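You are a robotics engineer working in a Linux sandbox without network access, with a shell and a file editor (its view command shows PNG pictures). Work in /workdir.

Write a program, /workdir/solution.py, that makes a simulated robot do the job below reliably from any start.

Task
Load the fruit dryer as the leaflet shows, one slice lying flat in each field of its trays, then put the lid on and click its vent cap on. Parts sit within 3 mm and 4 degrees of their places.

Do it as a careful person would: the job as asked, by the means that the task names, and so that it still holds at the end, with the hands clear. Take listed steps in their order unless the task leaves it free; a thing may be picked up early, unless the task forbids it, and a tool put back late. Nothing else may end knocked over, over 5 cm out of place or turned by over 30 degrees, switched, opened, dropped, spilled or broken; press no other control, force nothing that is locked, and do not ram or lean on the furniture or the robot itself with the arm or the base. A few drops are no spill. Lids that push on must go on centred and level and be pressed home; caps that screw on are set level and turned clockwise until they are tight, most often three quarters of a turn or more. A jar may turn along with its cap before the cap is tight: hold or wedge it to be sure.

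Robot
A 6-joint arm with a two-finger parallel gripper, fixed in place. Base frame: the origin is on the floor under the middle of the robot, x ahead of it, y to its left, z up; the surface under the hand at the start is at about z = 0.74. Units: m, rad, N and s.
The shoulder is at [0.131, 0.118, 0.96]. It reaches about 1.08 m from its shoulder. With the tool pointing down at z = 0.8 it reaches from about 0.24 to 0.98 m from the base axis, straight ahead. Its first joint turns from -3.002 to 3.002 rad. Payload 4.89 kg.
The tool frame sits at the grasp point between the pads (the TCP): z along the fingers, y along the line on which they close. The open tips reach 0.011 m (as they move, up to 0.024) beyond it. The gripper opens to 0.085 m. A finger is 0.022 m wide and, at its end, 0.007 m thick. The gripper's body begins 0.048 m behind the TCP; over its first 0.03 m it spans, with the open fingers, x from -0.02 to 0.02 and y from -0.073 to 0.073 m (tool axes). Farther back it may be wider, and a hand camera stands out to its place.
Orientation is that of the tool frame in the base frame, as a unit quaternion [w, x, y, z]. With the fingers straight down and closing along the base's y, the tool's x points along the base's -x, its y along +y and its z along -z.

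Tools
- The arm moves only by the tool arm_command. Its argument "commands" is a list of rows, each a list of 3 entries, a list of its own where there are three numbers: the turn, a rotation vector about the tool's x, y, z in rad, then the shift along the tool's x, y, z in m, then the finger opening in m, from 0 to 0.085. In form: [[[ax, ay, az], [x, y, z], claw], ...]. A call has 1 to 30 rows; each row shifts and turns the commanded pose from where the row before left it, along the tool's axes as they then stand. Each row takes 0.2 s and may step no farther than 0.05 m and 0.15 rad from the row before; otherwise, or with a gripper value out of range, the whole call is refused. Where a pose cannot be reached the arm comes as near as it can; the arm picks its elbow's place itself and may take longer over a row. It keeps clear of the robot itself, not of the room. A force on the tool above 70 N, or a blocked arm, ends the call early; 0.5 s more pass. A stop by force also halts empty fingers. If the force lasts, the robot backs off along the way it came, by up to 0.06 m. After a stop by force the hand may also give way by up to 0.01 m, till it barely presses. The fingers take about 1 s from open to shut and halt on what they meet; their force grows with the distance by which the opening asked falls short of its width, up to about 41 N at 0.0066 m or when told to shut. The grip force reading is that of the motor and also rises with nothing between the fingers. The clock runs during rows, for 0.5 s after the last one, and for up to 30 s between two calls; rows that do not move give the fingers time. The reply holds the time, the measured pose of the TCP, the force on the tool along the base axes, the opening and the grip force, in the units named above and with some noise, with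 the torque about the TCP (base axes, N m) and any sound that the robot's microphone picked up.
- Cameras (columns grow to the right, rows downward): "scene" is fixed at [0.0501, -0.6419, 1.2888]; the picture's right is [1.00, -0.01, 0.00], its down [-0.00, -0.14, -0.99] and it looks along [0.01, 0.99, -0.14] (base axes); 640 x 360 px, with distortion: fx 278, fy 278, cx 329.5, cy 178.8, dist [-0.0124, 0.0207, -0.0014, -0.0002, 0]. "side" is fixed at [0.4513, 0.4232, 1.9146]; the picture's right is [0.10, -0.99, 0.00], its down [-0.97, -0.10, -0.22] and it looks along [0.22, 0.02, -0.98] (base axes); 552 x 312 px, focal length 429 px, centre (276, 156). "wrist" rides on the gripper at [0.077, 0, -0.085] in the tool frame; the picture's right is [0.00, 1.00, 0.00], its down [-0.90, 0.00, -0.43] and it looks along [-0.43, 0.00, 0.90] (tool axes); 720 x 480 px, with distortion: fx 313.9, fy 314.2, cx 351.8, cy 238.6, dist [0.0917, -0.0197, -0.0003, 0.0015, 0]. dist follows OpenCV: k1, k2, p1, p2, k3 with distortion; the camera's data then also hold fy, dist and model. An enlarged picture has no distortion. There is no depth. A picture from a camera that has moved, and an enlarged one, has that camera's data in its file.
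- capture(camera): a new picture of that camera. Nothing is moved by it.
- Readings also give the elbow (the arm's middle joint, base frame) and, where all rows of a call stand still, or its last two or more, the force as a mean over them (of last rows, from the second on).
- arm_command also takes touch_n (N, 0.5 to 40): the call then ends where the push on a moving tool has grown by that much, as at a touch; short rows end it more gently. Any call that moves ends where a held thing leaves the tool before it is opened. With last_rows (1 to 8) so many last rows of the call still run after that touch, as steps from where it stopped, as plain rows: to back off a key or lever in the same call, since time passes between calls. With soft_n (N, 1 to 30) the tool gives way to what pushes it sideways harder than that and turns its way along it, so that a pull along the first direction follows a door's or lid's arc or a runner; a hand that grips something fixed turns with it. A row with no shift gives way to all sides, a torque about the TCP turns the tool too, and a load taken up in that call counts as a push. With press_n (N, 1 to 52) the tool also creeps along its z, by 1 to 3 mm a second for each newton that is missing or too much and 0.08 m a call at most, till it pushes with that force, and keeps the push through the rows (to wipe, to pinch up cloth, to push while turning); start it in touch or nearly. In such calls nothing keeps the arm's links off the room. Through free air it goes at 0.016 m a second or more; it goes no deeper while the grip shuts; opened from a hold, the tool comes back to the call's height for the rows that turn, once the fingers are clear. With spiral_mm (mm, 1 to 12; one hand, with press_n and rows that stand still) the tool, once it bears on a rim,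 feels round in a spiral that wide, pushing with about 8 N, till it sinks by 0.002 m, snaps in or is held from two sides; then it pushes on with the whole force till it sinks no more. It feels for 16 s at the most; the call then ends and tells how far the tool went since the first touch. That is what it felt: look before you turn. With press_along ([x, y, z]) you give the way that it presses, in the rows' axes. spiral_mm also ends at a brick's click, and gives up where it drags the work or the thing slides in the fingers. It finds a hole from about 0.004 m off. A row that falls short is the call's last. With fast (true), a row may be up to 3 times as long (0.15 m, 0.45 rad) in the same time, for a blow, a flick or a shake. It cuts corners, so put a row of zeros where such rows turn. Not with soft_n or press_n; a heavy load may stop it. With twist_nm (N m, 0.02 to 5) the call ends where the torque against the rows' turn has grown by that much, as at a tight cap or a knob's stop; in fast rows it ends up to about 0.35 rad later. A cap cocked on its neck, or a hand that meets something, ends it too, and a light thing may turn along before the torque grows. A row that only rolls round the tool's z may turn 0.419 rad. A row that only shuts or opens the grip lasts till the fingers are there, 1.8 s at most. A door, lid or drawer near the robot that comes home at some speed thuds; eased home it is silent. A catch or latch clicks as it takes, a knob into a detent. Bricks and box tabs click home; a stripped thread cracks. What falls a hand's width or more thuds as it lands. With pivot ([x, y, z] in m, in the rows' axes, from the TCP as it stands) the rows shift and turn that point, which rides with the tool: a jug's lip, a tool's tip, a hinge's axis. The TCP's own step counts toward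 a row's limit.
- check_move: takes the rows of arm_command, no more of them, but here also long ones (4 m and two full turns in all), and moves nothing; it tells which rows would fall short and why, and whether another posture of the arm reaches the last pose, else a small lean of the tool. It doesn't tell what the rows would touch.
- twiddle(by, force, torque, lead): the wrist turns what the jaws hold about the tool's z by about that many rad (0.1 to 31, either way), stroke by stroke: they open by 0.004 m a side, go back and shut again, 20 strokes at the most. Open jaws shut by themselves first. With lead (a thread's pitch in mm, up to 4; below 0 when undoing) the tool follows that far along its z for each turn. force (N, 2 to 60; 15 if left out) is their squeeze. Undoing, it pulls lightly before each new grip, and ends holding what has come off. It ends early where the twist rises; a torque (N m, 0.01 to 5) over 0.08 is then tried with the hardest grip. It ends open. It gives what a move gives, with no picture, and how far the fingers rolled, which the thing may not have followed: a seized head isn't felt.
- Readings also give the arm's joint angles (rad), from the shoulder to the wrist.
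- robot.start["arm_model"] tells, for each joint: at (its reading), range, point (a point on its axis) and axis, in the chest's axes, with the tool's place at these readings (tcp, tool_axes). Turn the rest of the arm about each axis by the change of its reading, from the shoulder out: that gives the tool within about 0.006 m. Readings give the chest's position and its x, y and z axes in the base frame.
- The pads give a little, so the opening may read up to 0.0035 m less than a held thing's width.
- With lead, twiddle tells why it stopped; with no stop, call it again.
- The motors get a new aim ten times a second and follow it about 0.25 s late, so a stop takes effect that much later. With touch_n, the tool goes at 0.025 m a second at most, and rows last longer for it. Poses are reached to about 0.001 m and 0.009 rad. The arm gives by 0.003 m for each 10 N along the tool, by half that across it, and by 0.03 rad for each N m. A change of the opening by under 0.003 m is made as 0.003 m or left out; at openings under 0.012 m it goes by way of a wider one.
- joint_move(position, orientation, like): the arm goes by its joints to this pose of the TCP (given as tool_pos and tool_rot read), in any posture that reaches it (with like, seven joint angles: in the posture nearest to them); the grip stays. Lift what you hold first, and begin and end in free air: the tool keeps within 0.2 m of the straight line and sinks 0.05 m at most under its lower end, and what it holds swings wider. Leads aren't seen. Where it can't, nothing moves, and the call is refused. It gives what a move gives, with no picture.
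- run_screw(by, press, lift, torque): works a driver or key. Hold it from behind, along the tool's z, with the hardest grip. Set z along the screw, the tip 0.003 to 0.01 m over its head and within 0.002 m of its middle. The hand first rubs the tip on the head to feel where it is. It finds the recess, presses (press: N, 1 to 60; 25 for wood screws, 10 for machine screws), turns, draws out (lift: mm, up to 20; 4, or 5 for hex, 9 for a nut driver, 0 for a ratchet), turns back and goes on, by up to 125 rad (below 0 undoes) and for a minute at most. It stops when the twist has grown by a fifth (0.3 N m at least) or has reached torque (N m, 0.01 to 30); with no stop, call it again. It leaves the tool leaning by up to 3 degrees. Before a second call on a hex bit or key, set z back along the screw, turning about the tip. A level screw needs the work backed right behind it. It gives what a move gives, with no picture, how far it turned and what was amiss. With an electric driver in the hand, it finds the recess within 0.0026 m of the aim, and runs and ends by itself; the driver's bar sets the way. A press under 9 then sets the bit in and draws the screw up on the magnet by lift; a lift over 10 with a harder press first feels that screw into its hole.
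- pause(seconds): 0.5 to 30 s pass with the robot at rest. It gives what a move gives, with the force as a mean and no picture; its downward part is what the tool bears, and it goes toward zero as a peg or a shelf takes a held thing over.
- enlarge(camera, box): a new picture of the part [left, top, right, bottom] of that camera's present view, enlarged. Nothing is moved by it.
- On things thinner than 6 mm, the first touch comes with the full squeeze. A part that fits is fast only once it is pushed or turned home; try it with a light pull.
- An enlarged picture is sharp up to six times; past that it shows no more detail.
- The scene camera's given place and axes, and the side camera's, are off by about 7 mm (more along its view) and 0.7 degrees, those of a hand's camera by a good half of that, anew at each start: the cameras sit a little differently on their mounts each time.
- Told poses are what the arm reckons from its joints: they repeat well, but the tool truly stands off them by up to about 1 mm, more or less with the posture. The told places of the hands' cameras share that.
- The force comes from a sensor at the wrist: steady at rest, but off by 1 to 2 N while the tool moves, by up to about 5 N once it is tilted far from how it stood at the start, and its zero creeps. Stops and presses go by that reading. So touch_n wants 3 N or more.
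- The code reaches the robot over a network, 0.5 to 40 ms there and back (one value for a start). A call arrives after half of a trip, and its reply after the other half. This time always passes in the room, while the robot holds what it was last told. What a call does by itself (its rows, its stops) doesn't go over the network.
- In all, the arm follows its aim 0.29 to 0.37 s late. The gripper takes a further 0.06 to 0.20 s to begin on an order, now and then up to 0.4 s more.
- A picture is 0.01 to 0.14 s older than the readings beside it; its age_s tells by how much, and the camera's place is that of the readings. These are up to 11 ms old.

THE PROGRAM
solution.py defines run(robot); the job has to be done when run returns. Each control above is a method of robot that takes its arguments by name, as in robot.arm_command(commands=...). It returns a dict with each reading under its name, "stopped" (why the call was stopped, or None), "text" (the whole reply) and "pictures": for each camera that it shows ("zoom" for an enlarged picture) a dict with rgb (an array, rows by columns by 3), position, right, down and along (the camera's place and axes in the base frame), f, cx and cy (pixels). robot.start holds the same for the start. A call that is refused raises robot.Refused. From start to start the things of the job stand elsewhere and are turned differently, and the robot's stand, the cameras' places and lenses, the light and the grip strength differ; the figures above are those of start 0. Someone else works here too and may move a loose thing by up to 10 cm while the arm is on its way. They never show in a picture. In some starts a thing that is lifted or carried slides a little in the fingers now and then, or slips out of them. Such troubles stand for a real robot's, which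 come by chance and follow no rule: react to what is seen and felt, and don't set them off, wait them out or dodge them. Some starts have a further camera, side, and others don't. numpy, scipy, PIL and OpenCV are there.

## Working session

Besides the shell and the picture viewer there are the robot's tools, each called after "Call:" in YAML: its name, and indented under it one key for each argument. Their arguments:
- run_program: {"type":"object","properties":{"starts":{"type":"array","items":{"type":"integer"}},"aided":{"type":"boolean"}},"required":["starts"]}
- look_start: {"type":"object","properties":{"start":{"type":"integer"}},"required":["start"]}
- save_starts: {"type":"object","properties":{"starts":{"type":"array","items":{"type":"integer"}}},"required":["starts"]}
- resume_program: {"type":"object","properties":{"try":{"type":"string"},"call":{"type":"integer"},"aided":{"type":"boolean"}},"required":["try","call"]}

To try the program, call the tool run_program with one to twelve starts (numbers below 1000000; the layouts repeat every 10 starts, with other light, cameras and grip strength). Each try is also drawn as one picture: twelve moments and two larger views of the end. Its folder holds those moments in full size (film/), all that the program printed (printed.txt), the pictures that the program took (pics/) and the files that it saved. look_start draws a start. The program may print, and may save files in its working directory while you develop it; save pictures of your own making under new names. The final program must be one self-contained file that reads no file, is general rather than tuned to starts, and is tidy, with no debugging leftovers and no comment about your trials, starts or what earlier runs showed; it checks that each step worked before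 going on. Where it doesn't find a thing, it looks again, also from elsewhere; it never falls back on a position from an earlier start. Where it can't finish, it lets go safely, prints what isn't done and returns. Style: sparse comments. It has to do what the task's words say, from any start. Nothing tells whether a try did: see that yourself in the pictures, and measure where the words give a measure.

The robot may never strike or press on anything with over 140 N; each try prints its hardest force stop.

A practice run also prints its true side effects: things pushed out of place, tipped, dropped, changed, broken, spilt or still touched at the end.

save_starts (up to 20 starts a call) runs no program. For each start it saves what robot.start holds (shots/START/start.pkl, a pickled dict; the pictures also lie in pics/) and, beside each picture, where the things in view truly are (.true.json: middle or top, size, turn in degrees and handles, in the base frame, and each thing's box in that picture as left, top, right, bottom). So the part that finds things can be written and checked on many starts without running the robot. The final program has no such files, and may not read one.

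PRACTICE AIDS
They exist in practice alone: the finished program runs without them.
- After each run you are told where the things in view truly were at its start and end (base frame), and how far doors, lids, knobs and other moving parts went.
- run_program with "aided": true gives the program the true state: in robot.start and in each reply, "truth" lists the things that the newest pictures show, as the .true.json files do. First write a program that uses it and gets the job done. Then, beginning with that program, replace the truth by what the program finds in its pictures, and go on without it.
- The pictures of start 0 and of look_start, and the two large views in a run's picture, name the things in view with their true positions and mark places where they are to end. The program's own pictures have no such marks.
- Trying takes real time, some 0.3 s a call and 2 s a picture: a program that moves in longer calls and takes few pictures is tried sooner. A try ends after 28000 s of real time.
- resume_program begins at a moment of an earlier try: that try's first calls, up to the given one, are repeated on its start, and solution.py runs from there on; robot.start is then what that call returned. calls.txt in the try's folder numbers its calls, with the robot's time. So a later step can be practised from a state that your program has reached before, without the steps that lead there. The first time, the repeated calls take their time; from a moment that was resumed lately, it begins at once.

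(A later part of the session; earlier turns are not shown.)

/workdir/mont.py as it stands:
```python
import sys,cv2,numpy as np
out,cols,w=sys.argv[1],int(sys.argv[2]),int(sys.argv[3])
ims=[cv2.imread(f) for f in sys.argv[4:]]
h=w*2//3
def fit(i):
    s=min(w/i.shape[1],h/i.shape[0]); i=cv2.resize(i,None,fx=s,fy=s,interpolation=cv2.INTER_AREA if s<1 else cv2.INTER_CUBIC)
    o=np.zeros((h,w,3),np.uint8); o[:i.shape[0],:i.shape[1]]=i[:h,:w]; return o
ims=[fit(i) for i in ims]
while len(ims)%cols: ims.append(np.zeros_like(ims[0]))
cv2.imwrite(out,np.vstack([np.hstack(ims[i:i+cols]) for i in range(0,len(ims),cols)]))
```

```bash
cd /workdir; cat src/b_vis.py; cat build.py; cat dv.py
```

```text
# ---------------------------------------------------------------- the parts' edges

# An edge's cue is how the Lab colour changes across it, outward; ANY takes any change.
LIGHTER, DARKER, ANY = (1, 0, 0), (-1, 0, 0), (0, 0, 0)
ALWAYS, FACING, AVERTED = (-9, 9), (0.1, 9), (-9, 0.1)


def edges(points, normals, z, cue, slant=ALWAYS, reach=1.0):
    """Rows of point, normal, cue, the slants of view that show it, and its search limit."""
    return np.array([[*point, z, *normal, 0, *cue, *slant, reach]
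                     for point, normal in zip(points, normals)], float)


def bar(axis, at, side, half, z, cue, step=0.005, **options):
    along = np.linspace(-half, half, int(2 * half / step) + 1)
    order = slice(None, None, -1 if axis else 1)
    return edges([(at, t)[order] for t in along], [(side, 0)[order]] * len(along), z, cue, **options)


def outline(inset, z, cue, **options):
    half = (HALF_LENGTH - inset, HALF_WIDTH - inset)
    return np.vstack([bar(axis, side * half[axis], side, half[1 - axis] - 0.009, z, cue, 0.003, **options)
                      for axis in (0, 1) for side in (-1, 1)])


def circle(radius, z, cue, count=60, **options):
    normals = np.array([heading(a)[:2] for a in np.arange(count) * 2 * np.pi / count])
    return edges(radius * normals, normals, z, cue, **options)


def slice_edges(kind, cue):
    radius = SLICE_RADIUS[kind] - 0.0003
    return np.vstack([circle(radius, SLICE_HEIGHT, cue, slant=AVERTED),
                      circle(radius, SLICE_HEIGHT, np.add(cue, DARKER) / 1.4, slant=FACING)])


GRILLE = np.vstack([circle(r, BASE_HEIGHT, ANY) for r in np.arange(0.008, 0.056, 0.002)])
BASE = np.vstack(
    [outline(0.010, BASE_HEIGHT, DARKER, slant=(-9, 0.45)),
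     outline(0.007, BASE_HEIGHT + LIP, DARKER, slant=(0.75, 9))]
    + [circle(r + step, BASE_HEIGHT + 0.0005, cue, 40, reach=0.0035)
       for r in (0.028, 0.044, 0.052) for step, cue in ((0, DARKER), (0.004, LIGHTER))])
TRAY_RIM = np.vstack([outline(WALL_WIDTH, TRAY_PITCH + LIP, LIGHTER),
                      outline(0, TRAY_PITCH, DARKER, slant=(-0.9, 9))])
TRAY = TRAY_RIM
LID_FRAME = np.vstack([outline(0, 0.016, (0, 0.3, 1)), outline(0.005, 0.016, (0, -0.3, -1))])
LID = np.vstack([outline(0, 0.016, ANY), circle(NECK_RADIUS, NECK_TOP, ANY, 30, reach=0.0025),
                 circle(NECK_RADIUS - 0.003, NECK_TOP, ANY, 30, reach=0.0025)])
CAP = np.vstack([circle(CAP_RADIUS - 0.0003, CAP_HEIGHT - 0.0007, (0, 1, 0.3), slant=(-9, 0)),
                 circle(CAP_RADIUS, 0, (0, 1, 0.3), slant=(0, 9))])
SLICES = {'pineapple': slice_edges('pineapple', (0, 0, -1)),
          'orange': slice_edges('orange', (0, -0.7, -0.7)),
          'kiwi': slice_edges('kiwi', (0, 0.7, -0.7))}

# How far a pose may be from its guess: x, y, z, then turns about them.
LYING = np.array([0.02, 0.02, 0.0003, 0.002, 0.002, 0.2])
LOOSE = np.array([0.02, 0.02, 0.02, 0.2, 0.2, 0.2])


# ---------------------------------------------------------------- vision

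def tool_pose(reply):
    w, x, y, z = reply['tool_rot']
    return frame(reply['tool_pos'], Rotation.from_quat([x, y, z, w]).as_matrix())


def camera_pose(picture):
    axes = np.column_stack([picture[name] for name in ('right', 'down', 'along')])
    return frame(picture['position'], Rotation.from_matrix(axes).as_matrix())


class View:
    """One picture of the hand camera."""

    def __init__(self, reply, mount, balance):
        picture = reply['pictures']['wrist']
        self.tool, self.told = tool_pose(reply), camera_pose(picture)
        self.pose = self.told @ mount
        self.focal = np.array([picture['f'], picture.get('fy', picture['f'])])
        self.centre = np.array([picture['cx'], picture['cy']])
        self.dist = picture.get('dist', np.zeros(5))
        rgb = picture['rgb'].astype(np.float32) * np.float32(balance)
        self.clear = np.zeros(rgb.shape[:2], np.uint8)
        self.clear[3:-3, 3:-3] = 1
        for hull in hand_hulls(reply['width']):
            self.hide(carry(self.tool, hull))
        self.rgb = rgb * np.float32(0.6 / max(np.percentile(rgb[self.clear > 0].mean(1), 85), 1))
        self.lab = cv2.cvtColor(np.clip(self.rgb, 0, 1), cv2.COLOR_RGB2Lab)
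        smooth = cv2.GaussianBlur(self.lab, (0, 0), 0.8)
        self.slopes = [cv2.Sobel(smooth, cv2.CV_32F, dx, 1 - dx, scale=1 / 8) for dx in (1, 0)]

    def project(self, points, pose=None):
        pose = self.pose if pose is None else pose
        local = (points - pose[:3, 3]) @ pose[:3, :3]
        x, y = np.moveaxis(local[..., :2] / np.maximum(local[..., 2:], 1e-3), -1, 0)
        k1, k2, p1, p2, k3 = self.dist
        r2 = np.minimum(x * x + y * y, 2.5)
        gain = 1 + r2 * (k1 + r2 * (k2 + r2 * k3))
        bent = np.stack([x * gain + 2 * p1 * x * y + p2 * (r2 + 2 * x * x),
                         y * gain + 2 * p2 * x * y + p1 * (r2 + 2 * y * y)], -1)
        return np.clip(bent * self.focal + self.centre, -5000, 5000)

    def hide(self, points):
        first, second = np.triu_indices(len(points))
        pixels = self.project((points[first] + points[second]) / 2)
        hull = cv2.convexHull(pixels.round().astype(np.int32))
        cv2.fillConvexPoly(self.clear, hull, 0)
        cv2.polylines(self.clear, [hull], True, 0, 5)

    @staticmethod
    def sample(image, pixels):
        grid = pixels.astype(np.float32)
        if grid.ndim == 2:
            return cv2.remap(image, grid[None], None, cv2.INTER_LINEAR)[0]
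        return cv2.remap(image, grid, None, cv2.INTER_LINEAR)

    def shows(self, points):
        return self.sample(self.clear, self.project(np.atleast_2d(points))) > 0

    def colour(self, points):
        """The colours at those of the points that are in view."""
        return self.sample(self.rgb, self.project(points))[self.shows(points)]

    def trace(self, model, pose, reach):
        """Looks across each visible edge point, up to reach, for the edge."""
        model = model[model[:, 11] >= reach]
        points, normals, axis = carry(pose, model[:, :3]), model[:, 3:6] @ pose[:3, :3].T, pose[:3, 2]
        eye = self.pose[:3, 3] - points
        slant = (eye * normals).sum(1) / np.maximum(eye @ axis, 1e-3)
        seen = (slant >= model[:, 9]) & (slant < model[:, 10]) & self.shows(points)
        if not seen.any():
            return Trace(np.zeros((0, 3)), np.zeros((0, 2)), np.zeros((0, 2)), 0)
        model, points, normals = model[seen], points[seen], normals[seen]
        pixels = self.project(points)
        along = self.project(points + 1e-3 * np.cross(axis, normals)) - pixels
        along /= np.linalg.norm(along, axis=1, keepdims=True) + 1e-9
        across = along[:, ::-1] * (1, -1)
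        scale = ((self.project(points + 1e-3 * normals) - pixels) * across).sum(1) * 1e3
        across *= np.sign(scale)[:, None]
        steps = np.linspace(-1, 1, 41 if reach > 0.004 else 21)
        span = np.maximum(np.abs(scale) * reach, 2)[:, None] * across
        grid = pixels[:, None] + steps[:, None] * span[:, None]
        slope = sum(self.sample(image, grid + shift * along[:, None]) * across[:, None, i:i + 1]
                    for i, image in enumerate(self.slopes) for shift in (-1.5, 0, 1.5)) / 3
        cue = model[:, None, 6:9]
        strength = np.where(cue.any(2), (slope * cue).sum(2), np.linalg.norm(slope, axis=2))
        middle = strength[:, 1:-1]
        peak = (middle >= strength[:, :-2]) & (middle > strength[:, 2:]) & (middle > 0.6)
        peak &= self.sample(self.clear, grid[:, 1:-1]) > 0
        rank = peak * np.sqrt(np.abs(middle)) * (1 - 0.5 * steps[1:-1] ** 2)
        found = np.flatnonzero(rank.any(1))
        best = rank[found].argmax(1) + 1
        before, top, after = (strength[found, best + k] for k in (-1, 0, 1))
        offset = steps[best] + (steps[1] - steps[0]) * (before - after) / (2 * (before - 2 * top + after))
        return Trace(model[found, :3], pixels[found] + offset[:, None] * span[found], across[found], len(model))

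    def misfit(self, trace, pose, camera=None):
        return ((self.project(carry(pose, trace.points), camera) - trace.pixels) * trace.across).sum(1)

    def plan(self, z, around, span, cell):
        """The picture laid on the plane at height z, and where it shows that plane."""
        steps = np.arange(-int(span / cell) * 2, int(span / cell) * 2) * cell / 2 + cell / 4
        x, y = np.meshgrid(around[0] + steps, around[1] + steps, indexing='ij')
        pixels = self.project(np.dstack([x, y, np.full_like(x, z)]))
        lab, clear = (cv2.resize(self.sample(image, pixels), None, fx=0.5, fy=0.5, interpolation=cv2.INTER_AREA)
                      for image in (self.lab, self.clear))
        return lab, cv2.erode(clear, np.ones((5, 5))), np.array(around[:2]) + steps[0] + cell / 4

    def scan(self, model, z, yaws=(0.0,), around=None, span=0.5, count=4, weights=(1, 1, 1)):
        """Level poses at height z where the model's edges fit best, with their scores."""
        cell, top = 0.002, np.median(model[:, 2])
        if around is None:
            around = self.pose[:3, 3] + self.pose[:3, 2] * 0.6 * (self.pose[2, 3] - z)
        lab, clear, origin = self.plan(z + top, around, span, cell)
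        lab = cv2.GaussianBlur(lab * np.float32(weights), (0, 0), 0.6)
        dx, dy = (cv2.Sobel(lab, cv2.CV_32F, 1 - i, i, scale=1 / 8) for i in (1, 0))
        cue = model[0, 6:9]
        if cue.any():
            first, second = (d @ np.float32(cue) for d in (dx, dy))
            size = np.hypot(first, second) + 1.0
        else:
            first, second = (dx * dx - dy * dy).sum(2), 2 * (dx * dy).sum(2)
            size = (dx * dx + dy * dy).sum(2) + 1.0
        fields = [field * clear / size for field in (first, second)]
        half = int(np.hypot(*model[:, :2].T).max() / cell) + 2
        best, best_yaw = np.full(clear.shape, -1.0), np.zeros(clear.shape)
        for yaw in yaws:
            cells = tuple((carry(level((0, 0, 0), yaw), model[:, :3])[:, :2] / cell + half).round().astype(int).T)
            angle = (np.arctan2(model[:, 4], model[:, 3]) + yaw) * (1 if cue.any() else 2)
            sign = np.sign(model[:, 6:9] @ cue) if cue.any() else 1
            score = 0
            for field, part in zip(fields, (np.cos(angle), np.sin(angle))):
                kernel = np.zeros((2 * half + 1,) * 2, np.float32)
                np.add.at(kernel, cells, sign * part / len(model))
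                score = score + cv2.filter2D(field, -1, kernel, borderType=cv2.BORDER_CONSTANT)
            best_yaw[score > best] = yaw
            best = np.maximum(best, score)
        places = []
        for _ in range(count):
            row, column = np.unravel_index(best.argmax(), best.shape)
            place = (*(origin + cell * np.array([row, column])), z)
            places.append((best[row, column], level(place, best_yaw[row, column])))
            cv2.circle(best, (int(column), int(row)), half // 2, -1, -1)
        return places


Trace = namedtuple('Trace', 'points pixels across seen')
Fit = namedtuple('Fit', 'pose support seen spread')


def fit(views, model, guess, leeway, reach=0.006):
    """The pose near the guess that lays the model's edges on those in the views."""
    change, information = np.zeros(6), np.diag(leeway ** -2.0)
    for reach in [r for r in (0.012, 0.008, 0.005, 0.003, 0.003, 0.002, 0.0012) if r <= reach]:
        traces = [view.trace(model, altered(guess, change), reach) for view in views]
        count = sum(len(trace.points) for trace in traces)
        if count < 8:
            return Fit(guess, 0.0, 0, np.inf)

        def misfit(values):
            pose = altered(guess, values)
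            return np.concatenate([view.misfit(trace, pose) for view, trace in zip(views, traces)])

        for softness in (600 * reach, 400 * reach, 250 * reach, 250 * reach):
            errors = misfit(change)
            slopes = np.column_stack([(misfit(change + step) - errors) / 1e-6 for step in 1e-6 * np.eye(6)])
            weighted = slopes.T * min(4.0, 200 / count) / (1 + (errors / max(softness, 0.6)) ** 2)
            information = weighted @ slopes + np.diag(leeway ** -2.0)
            change -= np.linalg.solve(information, weighted @ errors + change / leeway ** 2)
    seen = sum(trace.seen for trace in traces)
    spread = np.sqrt(np.linalg.eigvalsh(np.linalg.inv(information)[:2, :2]).max())
    return Fit(altered(guess, change), (np.abs(misfit(change)) < 1).sum() / seen, seen, spread)


def disc(pose, radii, z):
    return carry(pose, [r * heading(a) + z * UP for r in radii for a in np.arange(24) * np.pi / 12])


def tint(colours):
    """Logarithms of red over green and of green over blue."""
    return -np.diff(np.log(np.maximum(colours, 0) + 0.02), axis=-1)


def fruit_at(view, pose):
    """The kind of fruit by the colour of its flesh, leaving out glare."""
    tints = tint(view.colour(disc(pose, (0.013, 0.016, 0.019), SLICE_HEIGHT)))
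    if len(tints) < 36:
        return None
    richness = np.hypot(*tints.T)
    red, yellow = np.median(tints[richness >= np.median(richness)], axis=0)
    hue = np.degrees(np.arctan2(yellow, red))
    if np.hypot(red, yellow) < 0.3 or not 20 < hue < 140:
        return None
    return 'orange' if hue < 66 else 'pineapple' if hue < 94 else 'kiwi'


import sys,glob
src=''.join(open(f).read() for f in sorted(glob.glob('src/[a-y]_*.py'))).rstrip()+'\n'
open('core.py','w').write(src)
extra=''.join(open(f).read() for f in sys.argv[1:])
open('solution.py','w').write(src+extra)
import pickle,time,glob,json,sys
from core import *
import core
np.set_printoptions(precision=4,suppress=True,linewidth=200)
def xview(run,n,mount=None):
    d=pickle.load(open(f'runs/{run}/x_{n}.pkl','rb')); r=dict(d['read']); r['pictures']={'wrist':d['pic']}
    for k in ('tool_pos','tool_rot','width'):
        if k not in r: r[k]=d['last'][k]
    if mount is None: c=np.load('c0.npy'); mount=frame(c[:3],turn(c[3:6]))
    return View(r,mount,np.ones(3))
def draw(v,items=(),k=1):
    im=np.clip(v.rgb*255*1.2,0,255).astype(np.uint8).copy()
    im[cv2.morphologyEx(v.clear,cv2.MORPH_GRADIENT,np.ones((2,2)))>0]=(0,120,255)
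    im=cv2.resize(im,None,fx=k,fy=k,interpolation=cv2.INTER_CUBIC)
    for model,pose in items:
        for p in v.project(carry(pose,model[:,:3])): cv2.circle(im,tuple(((p+.5)*k-.5).round().astype(int)),0,(255,0,0),-1)
        t=v.trace(model,pose,0.0012)
        for p,e in zip(t.pixels,v.misfit(t,pose)): cv2.circle(im,tuple(((p+.5)*k-.5).round().astype(int)),1,(0,255,0) if abs(e)<1 else (255,0,255),-1)
    return im
def sheet(ims,cols=2,w=720,out='v/a.png'):
    ims=[cv2.resize(i,(w,w*i.shape[0]//i.shape[1]),interpolation=cv2.INTER_AREA) for i in ims]
    while len(ims)%cols: ims.append(np.zeros_like(ims[0]))
    cv2.imwrite(out,np.vstack([np.hstack(ims[i:i+cols]) for i in range(0,len(ims),cols)])[...,::-1])
def ps(p): return f'[{p[0,3]:.4f} {p[1,3]:.4f} {p[2,3]:.4f} yaw {np.degrees(yaw_of(p)):.2f} tilt {np.degrees(tilt_of(p)):.2f}]'
def fs(f): return f'{ps(f.pose)} sup {f.support:.2f} n {f.seen} sp {f.spread*1e3:.2f}'
```

```bash
cd /workdir; cat lib0.py; ls runs/*; ls shots/0 shots/0/pics; cat shots/0/pics/*wrist*.true.json | head -c 3000
```

```text
import numpy as np, cv2, pickle
from scipy.spatial.transform import Rotation as Rot

def qmat(q):
    return Rot.from_quat([q[1], q[2], q[3], q[0]]).as_matrix()
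def down(yaw=0.0, pitch=0.0):
    return Rot.from_euler('z', yaw).as_matrix() @ Rot.from_euler('y', pitch).as_matrix() @ np.diag([-1., 1, -1])

class Arm:
    def __init__(s, robot):
        s.r = robot; s.last = robot.start; s.w = min(0.085, robot.start['width']); s.n = 0
    @property
    def p(s): return np.array(s.last['tool_pos'])
    @property
    def R(s): return qmat(s.last['tool_rot'])
    def rows(s, p0, R0, p1, R1, w, step=0.045, astep=0.14):
        rv = Rot.from_matrix(R0.T @ R1).as_rotvec()
        n = max(1, int(np.ceil(max(np.linalg.norm(p1 - p0) / step, np.linalg.norm(rv) / astep))))
        out = []; R = R0
        for i in range(n):
            out.append([list(map(float, rv / n)), list(map(float, R.T @ (p1 - p0) / n)), float(w)])
            R = R @ Rot.from_rotvec(rv / n).as_matrix()
        return out
    def go(s, p, R=None, w=None, step=0.045, **kw):
        if w is not None: s.w = w
        R = s.R if R is None else R
        rows = s.rows(s.p, s.R, np.array(p, float), R, s.w, step)
        for i in range(0, len(rows), 30):
            s.last = s.r.arm_command(commands=rows[i:i + 30], **kw)
        print('go', np.round(p, 4), '->', s.last['tool_pos'], 'aerr', np.round(Rot.from_matrix(s.R.T @ R).as_rotvec(), 4), s.last['stopped'], 'F', s.last['ft_force'], 'w', s.last['width'], s.last['gripper_force'], 't', s.last['time_s'], list(s.last.get('pictures', {})))
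        return s.last
    def snap(s, name, box=None, cam='wrist'):
        r = s.r.capture(camera=cam) if box is None else s.r.enlarge(camera=cam, box=box)
        pic = r['pictures'][cam if box is None else 'zoom']
        pickle.dump({'pic': pic, 'read': {k: v for k, v in r.items() if k != 'pictures'}, 'last': {k: v for k, v in s.last.items() if k != 'pictures'}}, open(f'x_{name}.pkl', 'wb'))
        cv2.imwrite(f'x_{name}.png', pic['rgb'][..., ::-1])
        return pic

CAM_P = np.array([0.077, 0, -0.085])
CAM_R = np.array([[0, 1, 0], [-0.903, 0, -0.43], [-0.43, 0, 0.903]]).T
def aim(target, dist, yaw, pitch=0.0):
    R = down(yaw, pitch)
    c = np.array(target) - dist * (R @ CAM_R[:, 2]) 
    return c - R @ CAM_P, R
def proj(pic, X):
    X = np.atleast_2d(X) - pic['position']
    x = X @ pic['right'] / (X @ pic['along']); y = X @ pic['down'] / (X @ pic['along'])
    if 'dist' in pic:
        k1, k2, p1, p2, k3 = pic['dist']; r2 = x * x + y * y; g = 1 + k1 * r2 + k2 * r2 * r2
        x, y = x * g + 2 * p1 * x * y + p2 * (r2 + 2 * x * x), y * g + p1 * (r2 + 2 * y * y) + 2 * p2 * x * y
    return np.stack([pic['f'] * x + pic['cx'], pic.get('fy', pic['f']) * y + pic['cy']], 1)
def zbox(pic, X, w=150):
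    u, v = proj(pic, X)[0]; h = w * 2 / 3
    l = int(np.clip(u - w / 2, 0, 720 - w)); t = int(np.clip(v - h / 2, 0, 480 - h))
    return [l, t, l + w, int(t + h)]
runs/002_start5:
pics

runs/003_start0:
calls.txt
film
film.png
pics
printed.txt
solution.py
x_base.pkl
x_base.png
x_board.pkl
x_board.png
x_cap.pkl
x_cap.png
x_leaf.pkl
x_leaf.png
x_leaf2.pkl
x_leaf2.png
x_leaf2_00.pkl
x_leaf2_00.png
x_leaf2_01.pkl
x_leaf2_01.png
x_leaf2_02.pkl
x_leaf2_02.png
x_leaf2_10.pkl
x_leaf2_10.png
x_leaf2_11.pkl
x_leaf2_11.png
x_leaf2_12.pkl
x_leaf2_12.png
x_leaf2_20.pkl
x_leaf2_20.png
x_leaf2_21.pkl
x_leaf2_21.png
x_leaf2_22.pkl
x_leaf2_22.png
x_leafz.pkl
x_leafz.png
x_lid.pkl
x_lid.png
x_over.pkl
x_over.png
x_tray.pkl
x_tray.png

runs/004_start0:
calls.txt
film
film.png
pics
printed.txt
solution.py
x_baseA.pkl
x_baseA.png
x_baseA_z0.pkl
x_baseA_z0.png
x_baseA_z1.pkl
x_baseA_z1.png
x_baseA_z2.pkl
x_baseA_z2.png
x_baseA_z3.pkl
x_baseA_z3.png
x_baseA_z4.pkl
x_baseA_z4.png
x_baseB.pkl
x_baseB.png
x_baseB_z0.pkl
x_baseB_z0.png
x_baseB_z1.pkl
x_baseB_z1.png
x_baseB_z2.pkl
x_baseB_z2.png
x_baseB_z3.pkl
x_baseB_z3.png
x_baseB_z4.pkl
x_baseB_z4.png
x_baseC.pkl
x_baseC.png
x_baseC_z0.pkl
x_baseC_z0.png
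x_baseC_z1.pkl
x_baseC_z1.png
x_baseC_z2.pkl
x_baseC_z2.png
x_baseC_z3.pkl
x_baseC_z3.png
x_baseC_z4.pkl
x_baseC_z4.png
x_cal0.pkl
x_cal0.png
x_cal1.pkl
x_cal1.png
x_cal2.pkl
x_cal2.png
x_cal3.pkl
x_cal3.png
x_cal4.pkl
x_cal4.png
x_capA.pkl
x_capA.png
x_capA_z0.pkl
x_capA_z0.png
x_capB.pkl
x_capB.png
x_capB_z0.pkl
x_capB_z0.png
x_lidA.pkl
x_lidA.png
x_lidA_z0.pkl
x_lidA_z0.png
x_lidA_z1.pkl
x_lidA_z1.png
x_lidA_z2.pkl
x_lidA_z2.png
x_lidA_z3.pkl
x_lidA_z3.png
x_lidA_z4.pkl
x_lidA_z4.png
x_lidB.pkl
x_lidB.png
x_lidB_z0.pkl
x_lidB_z0.png
x_lidB_z1.pkl
x_lidB_z1.png
x_lidB_z2.pkl
x_lidB_z2.png
x_lidB_z3.pkl
x_lidB_z3.png
x_lidB_z4.pkl
x_lidB_z4.png
x_lidC.pkl
x_lidC.png
x_lidC_z0.pkl
x_lidC_z0.png
x_lidC_z1.pkl
x_lidC_z1.png
x_lidC_z2.pkl
x_lidC_z2.png
x_lidC_z3.pkl
x_lidC_z3.png
x_lidC_z4.pkl
x_lidC_z4.png
x_trayA.pkl
x_trayA.png
x_trayA_z0.pkl
x_trayA_z0.png
x_trayA_z1.pkl
x_trayA_z1.png
x_trayA_z2.pkl
x_trayA_z2.png
x_trayA_z3.pkl
x_trayA_z3.png
x_trayA_z4.pkl
x_trayA_z4.png
x_trayB.pkl
x_trayB.png
x_trayB_z0.pkl
x_trayB_z0.png
x_trayB_z1.pkl
x_trayB_z1.png
x_trayB_z2.pkl
x_trayB_z2.png
x_trayB_z3.pkl
x_trayB_z3.png
x_trayB_z4.pkl
x_trayB_z4.png
x_trayC.pkl
x_trayC.png
x_trayC_z0.pkl
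x_trayC_z0.png
x_trayC_z1.pkl
x_trayC_z1.png
x_trayC_z2.pkl
x_trayC_z2.png
x_trayC_z3.pkl
x_trayC_z3.png
x_trayC_z4.pkl
x_trayC_z4.png

runs/005_start0:
calls.txt
film
film.png
pics
printed.txt
solution.py
x_w0.pkl
x_w0.png
x_w25.pkl
x_w25.png
x_w46.pkl
x_w46.png
x_w58.pkl
x_w58.png
x_w6.pkl
x_w6.png
x_w66.pkl
x_w66.png
x_w85.pkl
x_w85.png

runs/006_start0:
calls.txt
film
film.png
pics
printed.txt
solution.py
x_finger0.pkl
x_finger0.png
x_finger1.pkl
x_finger1.png
x_sliceafter0.pkl
x_sliceafter0.png
x_sliceafter1.pkl
x_sliceafter1.png
x_sliceafter2.pkl
x_sliceafter2.png
x_slicedown0.pkl
x_slicedown0.png
x_slicedown1.pkl
x_slicedown1.png
x_slicedown2.pkl
x_slicedown2.png
x_sliceheld0.pkl
x_sliceheld0.png
x_sliceheld1.pkl
x_sliceheld1.png
x_sliceheld2.pkl
x_sliceheld2.png
x_sliceover0.pkl
x_sliceover0.png
x_sliceover1.pkl
x_sliceover1.png
x_sliceover2.pkl
x_sliceover2.png
x_trayheld.pkl
x_trayheld.png
x_trayon.pkl
x_trayon.png
x_trayover.pkl
x_trayover.png

runs/007_start0:
calls.txt
film
film.png
pics
printed.txt
solution.py
x_c0.pkl
x_c0.png
x_c1.pkl
x_c1.png
x_d0.pkl
x_d0.png
x_d1.pkl
x_d1.png
x_d2.pkl
x_d2.png
x_k0.pkl
x_k0.png
x_k1.pkl
x_k1.png
x_k2.pkl
x_k2.png
x_k3.pkl
x_k3.png
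x_k4.pkl
x_k4.png
x_k5.pkl
x_k5.png
x_k6.pkl
x_k6.png
x_k7.pkl
x_k7.png
x_l0.pkl
x_l0.png
x_l1.pkl
x_l1.png
x_l2.pkl
x_l2.png
x_l3.pkl
x_l3.png
x_s0.pkl
x_s0.png
x_s1.pkl
x_s1.png
x_t2.pkl
x_t2.png

runs/008_start0:
calls.txt
film
film.png
pics
printed.txt
solution.py
x_k3.pkl
x_k3.png
x_k4.pkl
x_k4.png
x_k5.pkl
x_k5.png
x_k6.pkl
x_k6.png
x_k7.pkl
x_k7.png

runs/009_start0:
calls.txt
film
film.png
pics
printed.txt
solution.py
x_l0.pkl
x_l0.png
x_l0_0.pkl
x_l0_0.png
x_l0_1.pkl
x_l0_1.png
x_l0_2.pkl
x_l0_2.png
x_l1.pkl
x_l1.png
x_l1_0.pkl
x_l1_0.png
x_l1_1.pkl
x_l1_1.png
x_l1_2.pkl
x_l1_2.png
shots/0:
pics
start.pkl

shots/0/pics:
000_scene.json
000_scene.png
000_scene.true.json
000_side.json
000_side.png
000_side.true.json
000_wrist.json
000_wrist.png
000_wrist.true.json
{"time_s": 0.0, "things": [{"name": "fruit dryer base", "centre": [0.765, 0.45, 0.771], "size": [0.236, 0.173, 0.063], "yaw": -95.0, "tilt": 0, "foot_top_z": [0.74, 0.803], "box": [682, 288, 731, 387]}, {"name": "drying tray", "centre": [0.564, 0.706, 0.756], "size": [0.236, 0.164, 0.033], "yaw": -89.0, "tilt": 0, "foot_top_z": [0.74, 0.773]}, {"name": "pineapple ring", "centre": [0.793, 0.259, 0.757], "size": [0.058, 0.058, 0.01], "yaw": -91.0, "tilt": 0, "foot_top_z": [0.752, 0.762], "box": [621, 312, 678, 352]}, {"name": "pineapple ring", "centre": [0.708, 0.176, 0.757], "size": [0.058, 0.058, 0.01], "yaw": -24.0, "tilt": 0, "foot_top_z": [0.752, 0.762], "box": [577, 256, 634, 300]}, {"name": "pineapple ring", "centre": [0.54, 0.094, 0.757], "size": [0.058, 0.058, 0.01], "yaw": 43.0, "tilt": 0, "foot_top_z": [0.752, 0.762], "box": [547, 109, 617, 170]}, {"name": "pineapple ring", "centre": [0.792, 0.091, 0.757], "size": [0.058, 0.058, 0.01], "yaw": 110.0, "tilt": 0, "foot_top_z": [0.752, 0.762], "box":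 [512, 309, 544, 340]}, {"name": "pineapple ring", "centre": [0.625, 0.261, 0.757], "size": [0.058, 0.058, 0.01], "yaw": 177.0, "tilt": 0, "foot_top_z": [0.752, 0.762], "box": [679, 191, 729, 242]}, {"name": "pineapple ring", "centre": [0.54, 0.178, 0.757], "size": [0.058, 0.058, 0.01], "yaw": -116.0, "tilt": 0, "foot_top_z": [0.752, 0.762], "box": [632, 108, 708, 170]}, {"name": "drying tray", "centre": [0.763, 0.716, 0.756], "size": [0.236, 0.164, 0.033], "yaw": -89.0, "tilt": 0, "foot_top_z": [0.74, 0.773]}, {"name": "orange slice", "centre": [0.708, 0.092, 0.757], "size": [0.056, 0.056, 0.01], "yaw": -91.0, "tilt": 0, "foot_top_z": [0.752, 0.762], "box": [511, 256, 562, 297]}, {"name": "orange slice", "centre": [0.541, 0.262, 0.757], "size": [0.056, 0.056, 0.01], "yaw": -24.0, "tilt": 0, "foot_top_z": [0.752, 0.762], "box": [719, 130, 730, 165]}, {"name": "orange slice", "centre": [0.792, 0.175, 0.757], "size": [0.056, 0.056, 0.01], "yaw": 43.0, "tilt": 0, "foot_top_z": [0.752, 0.762], "box": [559, 311, 609, 348]}, {"name": "kiwi slice", "centre": [0.709, 0.26, 0.757], "size": [0.046, 0.046, 0.01], "yaw": 110.0, "tilt": 0, "foot_top_z": [0.752, 0.762], "box": [653, 262, 704, 298]}, {"name": "kiwi slice", "centre": [0.624, 0.093, 0.757], "size": [0.046, 0.046, 0.01], "yaw": 177.0, "tilt": 0, "foot_top_z": [0.752, 0.762], "box": [532, 196, 580, 235]}, {"name": "kiwi slice", "centre": [0.624, 0.177, 0.757], "size": [0.046, 0.046, 0.01], "yaw": -116.0, "tilt": 0, "foot_top_z": [0.752, 0.762], "box": [607, 196, 660, 236]}, {"name": "dryer lid", "centre": [0.568, 0.44, 0.758], "size": [0.236, 0.164, 0.036], "yaw": -90.0, "tilt": 0, "foot_top_z": [0.74, 0.776]}]}
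```

View /workdir/start0/pics/000_side.png

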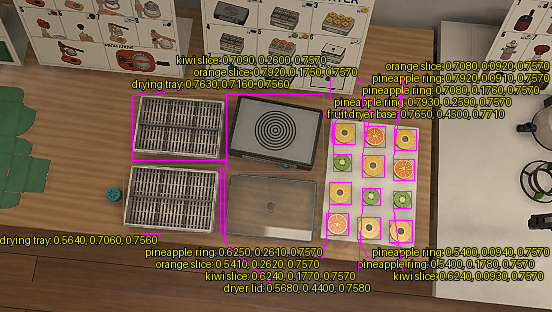

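```bash
cd /workdir; python mont.py v/a.png 2 720 runs/006_start0/x_trayheld.png runs/006_start0/x_trayon.png runs/006_start0/x_sliceover0.png runs/006_start0/x_sliceafter2.png runs/007_start0/x_l1.png runs/007_start0/x_l3.png; cat runs/007_start0/solution.py | tail -90
```

```text
            s.last = s.r.arm_command(commands=rows[i:i + 30], **kw)
        print('go', np.round(p, 4), '->', s.last['tool_pos'], 'aerr', np.round(Rot.from_matrix(s.R.T @ R).as_rotvec(), 4), s.last['stopped'], 'F', s.last['ft_force'], 'w', s.last['width'], s.last['gripper_force'], 't', s.last['time_s'], list(s.last.get('pictures', {})))
        return s.last
    def snap(s, name, box=None, cam='wrist'):
        r = s.r.capture(camera=cam) if box is None else s.r.enlarge(camera=cam, box=box)
        pic = r['pictures'][cam if box is None else 'zoom']
        pickle.dump({'pic': pic, 'read': {k: v for k, v in r.items() if k != 'pictures'}, 'last': {k: v for k, v in s.last.items() if k != 'pictures'}}, open(f'x_{name}.pkl', 'wb'))
        cv2.imwrite(f'x_{name}.png', pic['rgb'][..., ::-1])
        return pic

CAM_P = np.array([0.077, 0, -0.085])
CAM_R = np.array([[0, 1, 0], [-0.903, 0, -0.43], [-0.43, 0, 0.903]]).T
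def aim(target, dist, yaw, pitch=0.0):
    R = down(yaw, pitch)
    c = np.array(target) - dist * (R @ CAM_R[:, 2]) 
    return c - R @ CAM_P, R
def proj(pic, X):
    X = np.atleast_2d(X) - pic['position']
    x = X @ pic['right'] / (X @ pic['along']); y = X @ pic['down'] / (X @ pic['along'])
    if 'dist' in pic:
        k1, k2, p1, p2, k3 = pic['dist']; r2 = x * x + y * y; g = 1 + k1 * r2 + k2 * r2 * r2
        x, y = x * g + 2 * p1 * x * y + p2 * (r2 + 2 * x * x), y * g + p1 * (r2 + 2 * y * y) + 2 * p2 * x * y
    return np.stack([pic['f'] * x + pic['cx'], pic.get('fy', pic['f']) * y + pic['cy']], 1)
def zbox(pic, X, w=150):
    u, v = proj(pic, X)[0]; h = w * 2 / 3
    l = int(np.clip(u - w / 2, 0, 720 - w)); t = int(np.clip(v - h / 2, 0, 480 - h))
    return [l, t, l + w, int(t + h)]

def ext(w): return np.interp(w, [0, .007, .025, .0464, .0585, .0665, .085], [.0234, .0235, .0232, .021, .0189, .0168, .0102])
def lean(yaw, az, ang): return Rot.from_rotvec(ang * np.array([np.sin(az), -np.cos(az), 0])).as_matrix() @ down(yaw)
def run(robot):
    a = Arm(robot)
    def say(tag):
        extra = [l for l in a.last['text'].split('\n') if ':' not in l or l.split(':')[0] not in ('time_s','tool_pos','tool_rot','ft_force','moment','width','gripper_force','joint angles','elbow','chest position','chest axes') and 'joints allow' not in l]
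        r = robot.pause(seconds=1); k = [k for k in a.last if k not in r]; a.last = r
        print('##', tag, r['tool_pos'], r['ft_force'], r['moment'], r['width'], r['gripper_force'], extra, k)
    B = np.array([0.771, 0.449]); yb = np.radians(-95)
    ea = np.array([np.cos(yb), np.sin(yb)]); eb = np.array([-ea[1], ea[0]])
    R = down(np.radians(40))
    # clearance in the empty front-left field
    F = B - 0.0745 * ea - 0.039 * eb
    a.go([*F, 0.88], R, 0.05); a.snap('c0'); a.go([*F, 0.807 + 0.002 + ext(0.05)], R, step=0.004, touch_n=3); say('in')
    for w in (0.056, 0.06, 0.063, 0.066, 0.069):
        a.go(a.p, R, w); say(f'open {w}')
    a.go(a.p, R, 0.05); a.go([*F, 0.88], R, step=0.02); a.snap('c1')
    # slide the middle ring by its top
    S = np.array([0.732, 0.451])
    a.go([*S, 0.87], R, 0.03); a.snap('s0'); a.go([*S, 0.835], R, step=0.002, touch_n=3); say('on top')
    a.go(a.p - [0, 0, 0.0006], R); say('pressed')
    a.go(a.p + [0.0, 0.004, 0], R, step=0.001); say('slid')
    a.go([*S, 0.87], R); a.snap('s1')
    # drag the far tray
    T = np.array([0.7635, 0.7155]); R = down(np.radians(-89))
    G = T + [-0.0785 + 0.0015, -0.085]
    a.go([0.68, 0.6, 0.92], down(np.radians(-20))); a.go([*G, 0.87], R, 0.025); a.snap('d0')
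    a.go([*G, 0.74 + 0.014 + ext(0.007)], R, step=0.004, touch_n=4); a.go(a.p, R, 0); say('wall'); a.snap('d1')
    a.go(a.p + [-0.2, -0.01, 0], R, step=0.015); say('dragged')
    a.go(a.p, R, 0.025); a.go(a.p + [0, 0, 0.08], R)
    a.go([0.56, 0.66, 0.9], down(0)); R = down(np.radians(91)); T = T + [-0.2, -0.01]
    a.go([T[0], T[1] - 0.03, 0.89], R, 0.085); a.snap('d2')
    a.go([*T, 0.85], R, 0.03)
    a.go([*T, 0.74 + 0.012 + ext(0.006)], R, step=0.02); a.go(a.p, R, 0.0); say('gripped')
    a.go([*T, 0.885], R, step=0.02); R = down(np.radians(85)); zt = 0.826 + 0.012 + ext(0.006)
    a.go([*B, 0.885], R); a.go([*B, zt - 0.003], R, step=0.001, touch_n=4); say(f'down {zt}')
    a.go(a.p, R, 0.02); a.go([*B, 0.95], R); a.snap('t2')
    # lid
    L = np.array([0.5683, 0.4398]); R = down(0)
    a.go([*L, 0.95], R, 0.085); a.go([*L, 0.88], R); a.snap('l0'); a.go([*L, 0.82], R, 0.045)
    a.go([*L, 0.756 + 0.002 + ext(0.025)], R, step=0.004, touch_n=4); a.go(a.p, R, 0); say('lid gripped')
    a.go([*L, 0.915], R, step=0.02); say('lid up'); a.snap('l1')
    R = down(np.radians(-5)); zt = 0.854 + 0.018 + ext(0.025)
    a.go([*B, 0.915], R, step=0.02); a.snap('l2'); a.go([*B, zt - 0.003], R, step=0.001, touch_n=4); say(f'lid down {zt}')
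    a.go(a.p, R, 0.045); a.go([*B, 0.99], R, 0.085); a.snap('l3')
    # cap
    C = np.array([0.5586, 0.8637]); az = np.radians(60); th = np.radians(35)
    a.go([0.5, 0.68, 0.95], down(-0.5)); a.go([0.5, 0.7, 0.92], down(-1.9))
    R = lean(np.radians(-116), np.radians(64), th)
    tip = np.array([*C, 0.74 + 0.0075]); P = tip - R[:, 2] * ext(0.036) + 0.003 * np.array([np.cos(az), np.sin(az), 0])
    a.go(P + [-0.02, -0.03, 0.08], R, 0.07); say('cap hover'); print(a.last['joint angles']); a.snap('k0')
    a.go(P + [0, 0, 0.03], R, 0.055); a.go(P, R, step=0.003, touch_n=4); say('cap around'); a.snap('k1'); a.go(a.p, R, 0); say('cap gripped')
    off = a.p - np.array([*C, 0.74])
    a.go(a.p + [0, 0, 0.04], R); a.go([0.55, 0.7, 0.95], R); a.snap('k2')
    a.go(np.array([*B, 0.92]) + off, R); a.snap('k3')
    a.go(np.array([*B, 0.868]) + off, R, step=0.001, touch_n=4); say(f'cap touch {off}'); a.snap('k4')
    a.go(a.p, R, 0.055); a.go(a.p + [0, 0, 0.06], R); a.snap('k5')
    a.go([*B, 0.97], down(-0.5), 0.0); a.snap('k6')
    a.go([*B, 0.9], step=0.002, touch_n=4); say('cap top')
    for n in (8, 8, 8):
        a.go(a.p - [0, 0, 0.008], step=0.0005, touch_n=n); say('cap push')
    a.go([*B, 0.99]); a.snap('k7')
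```

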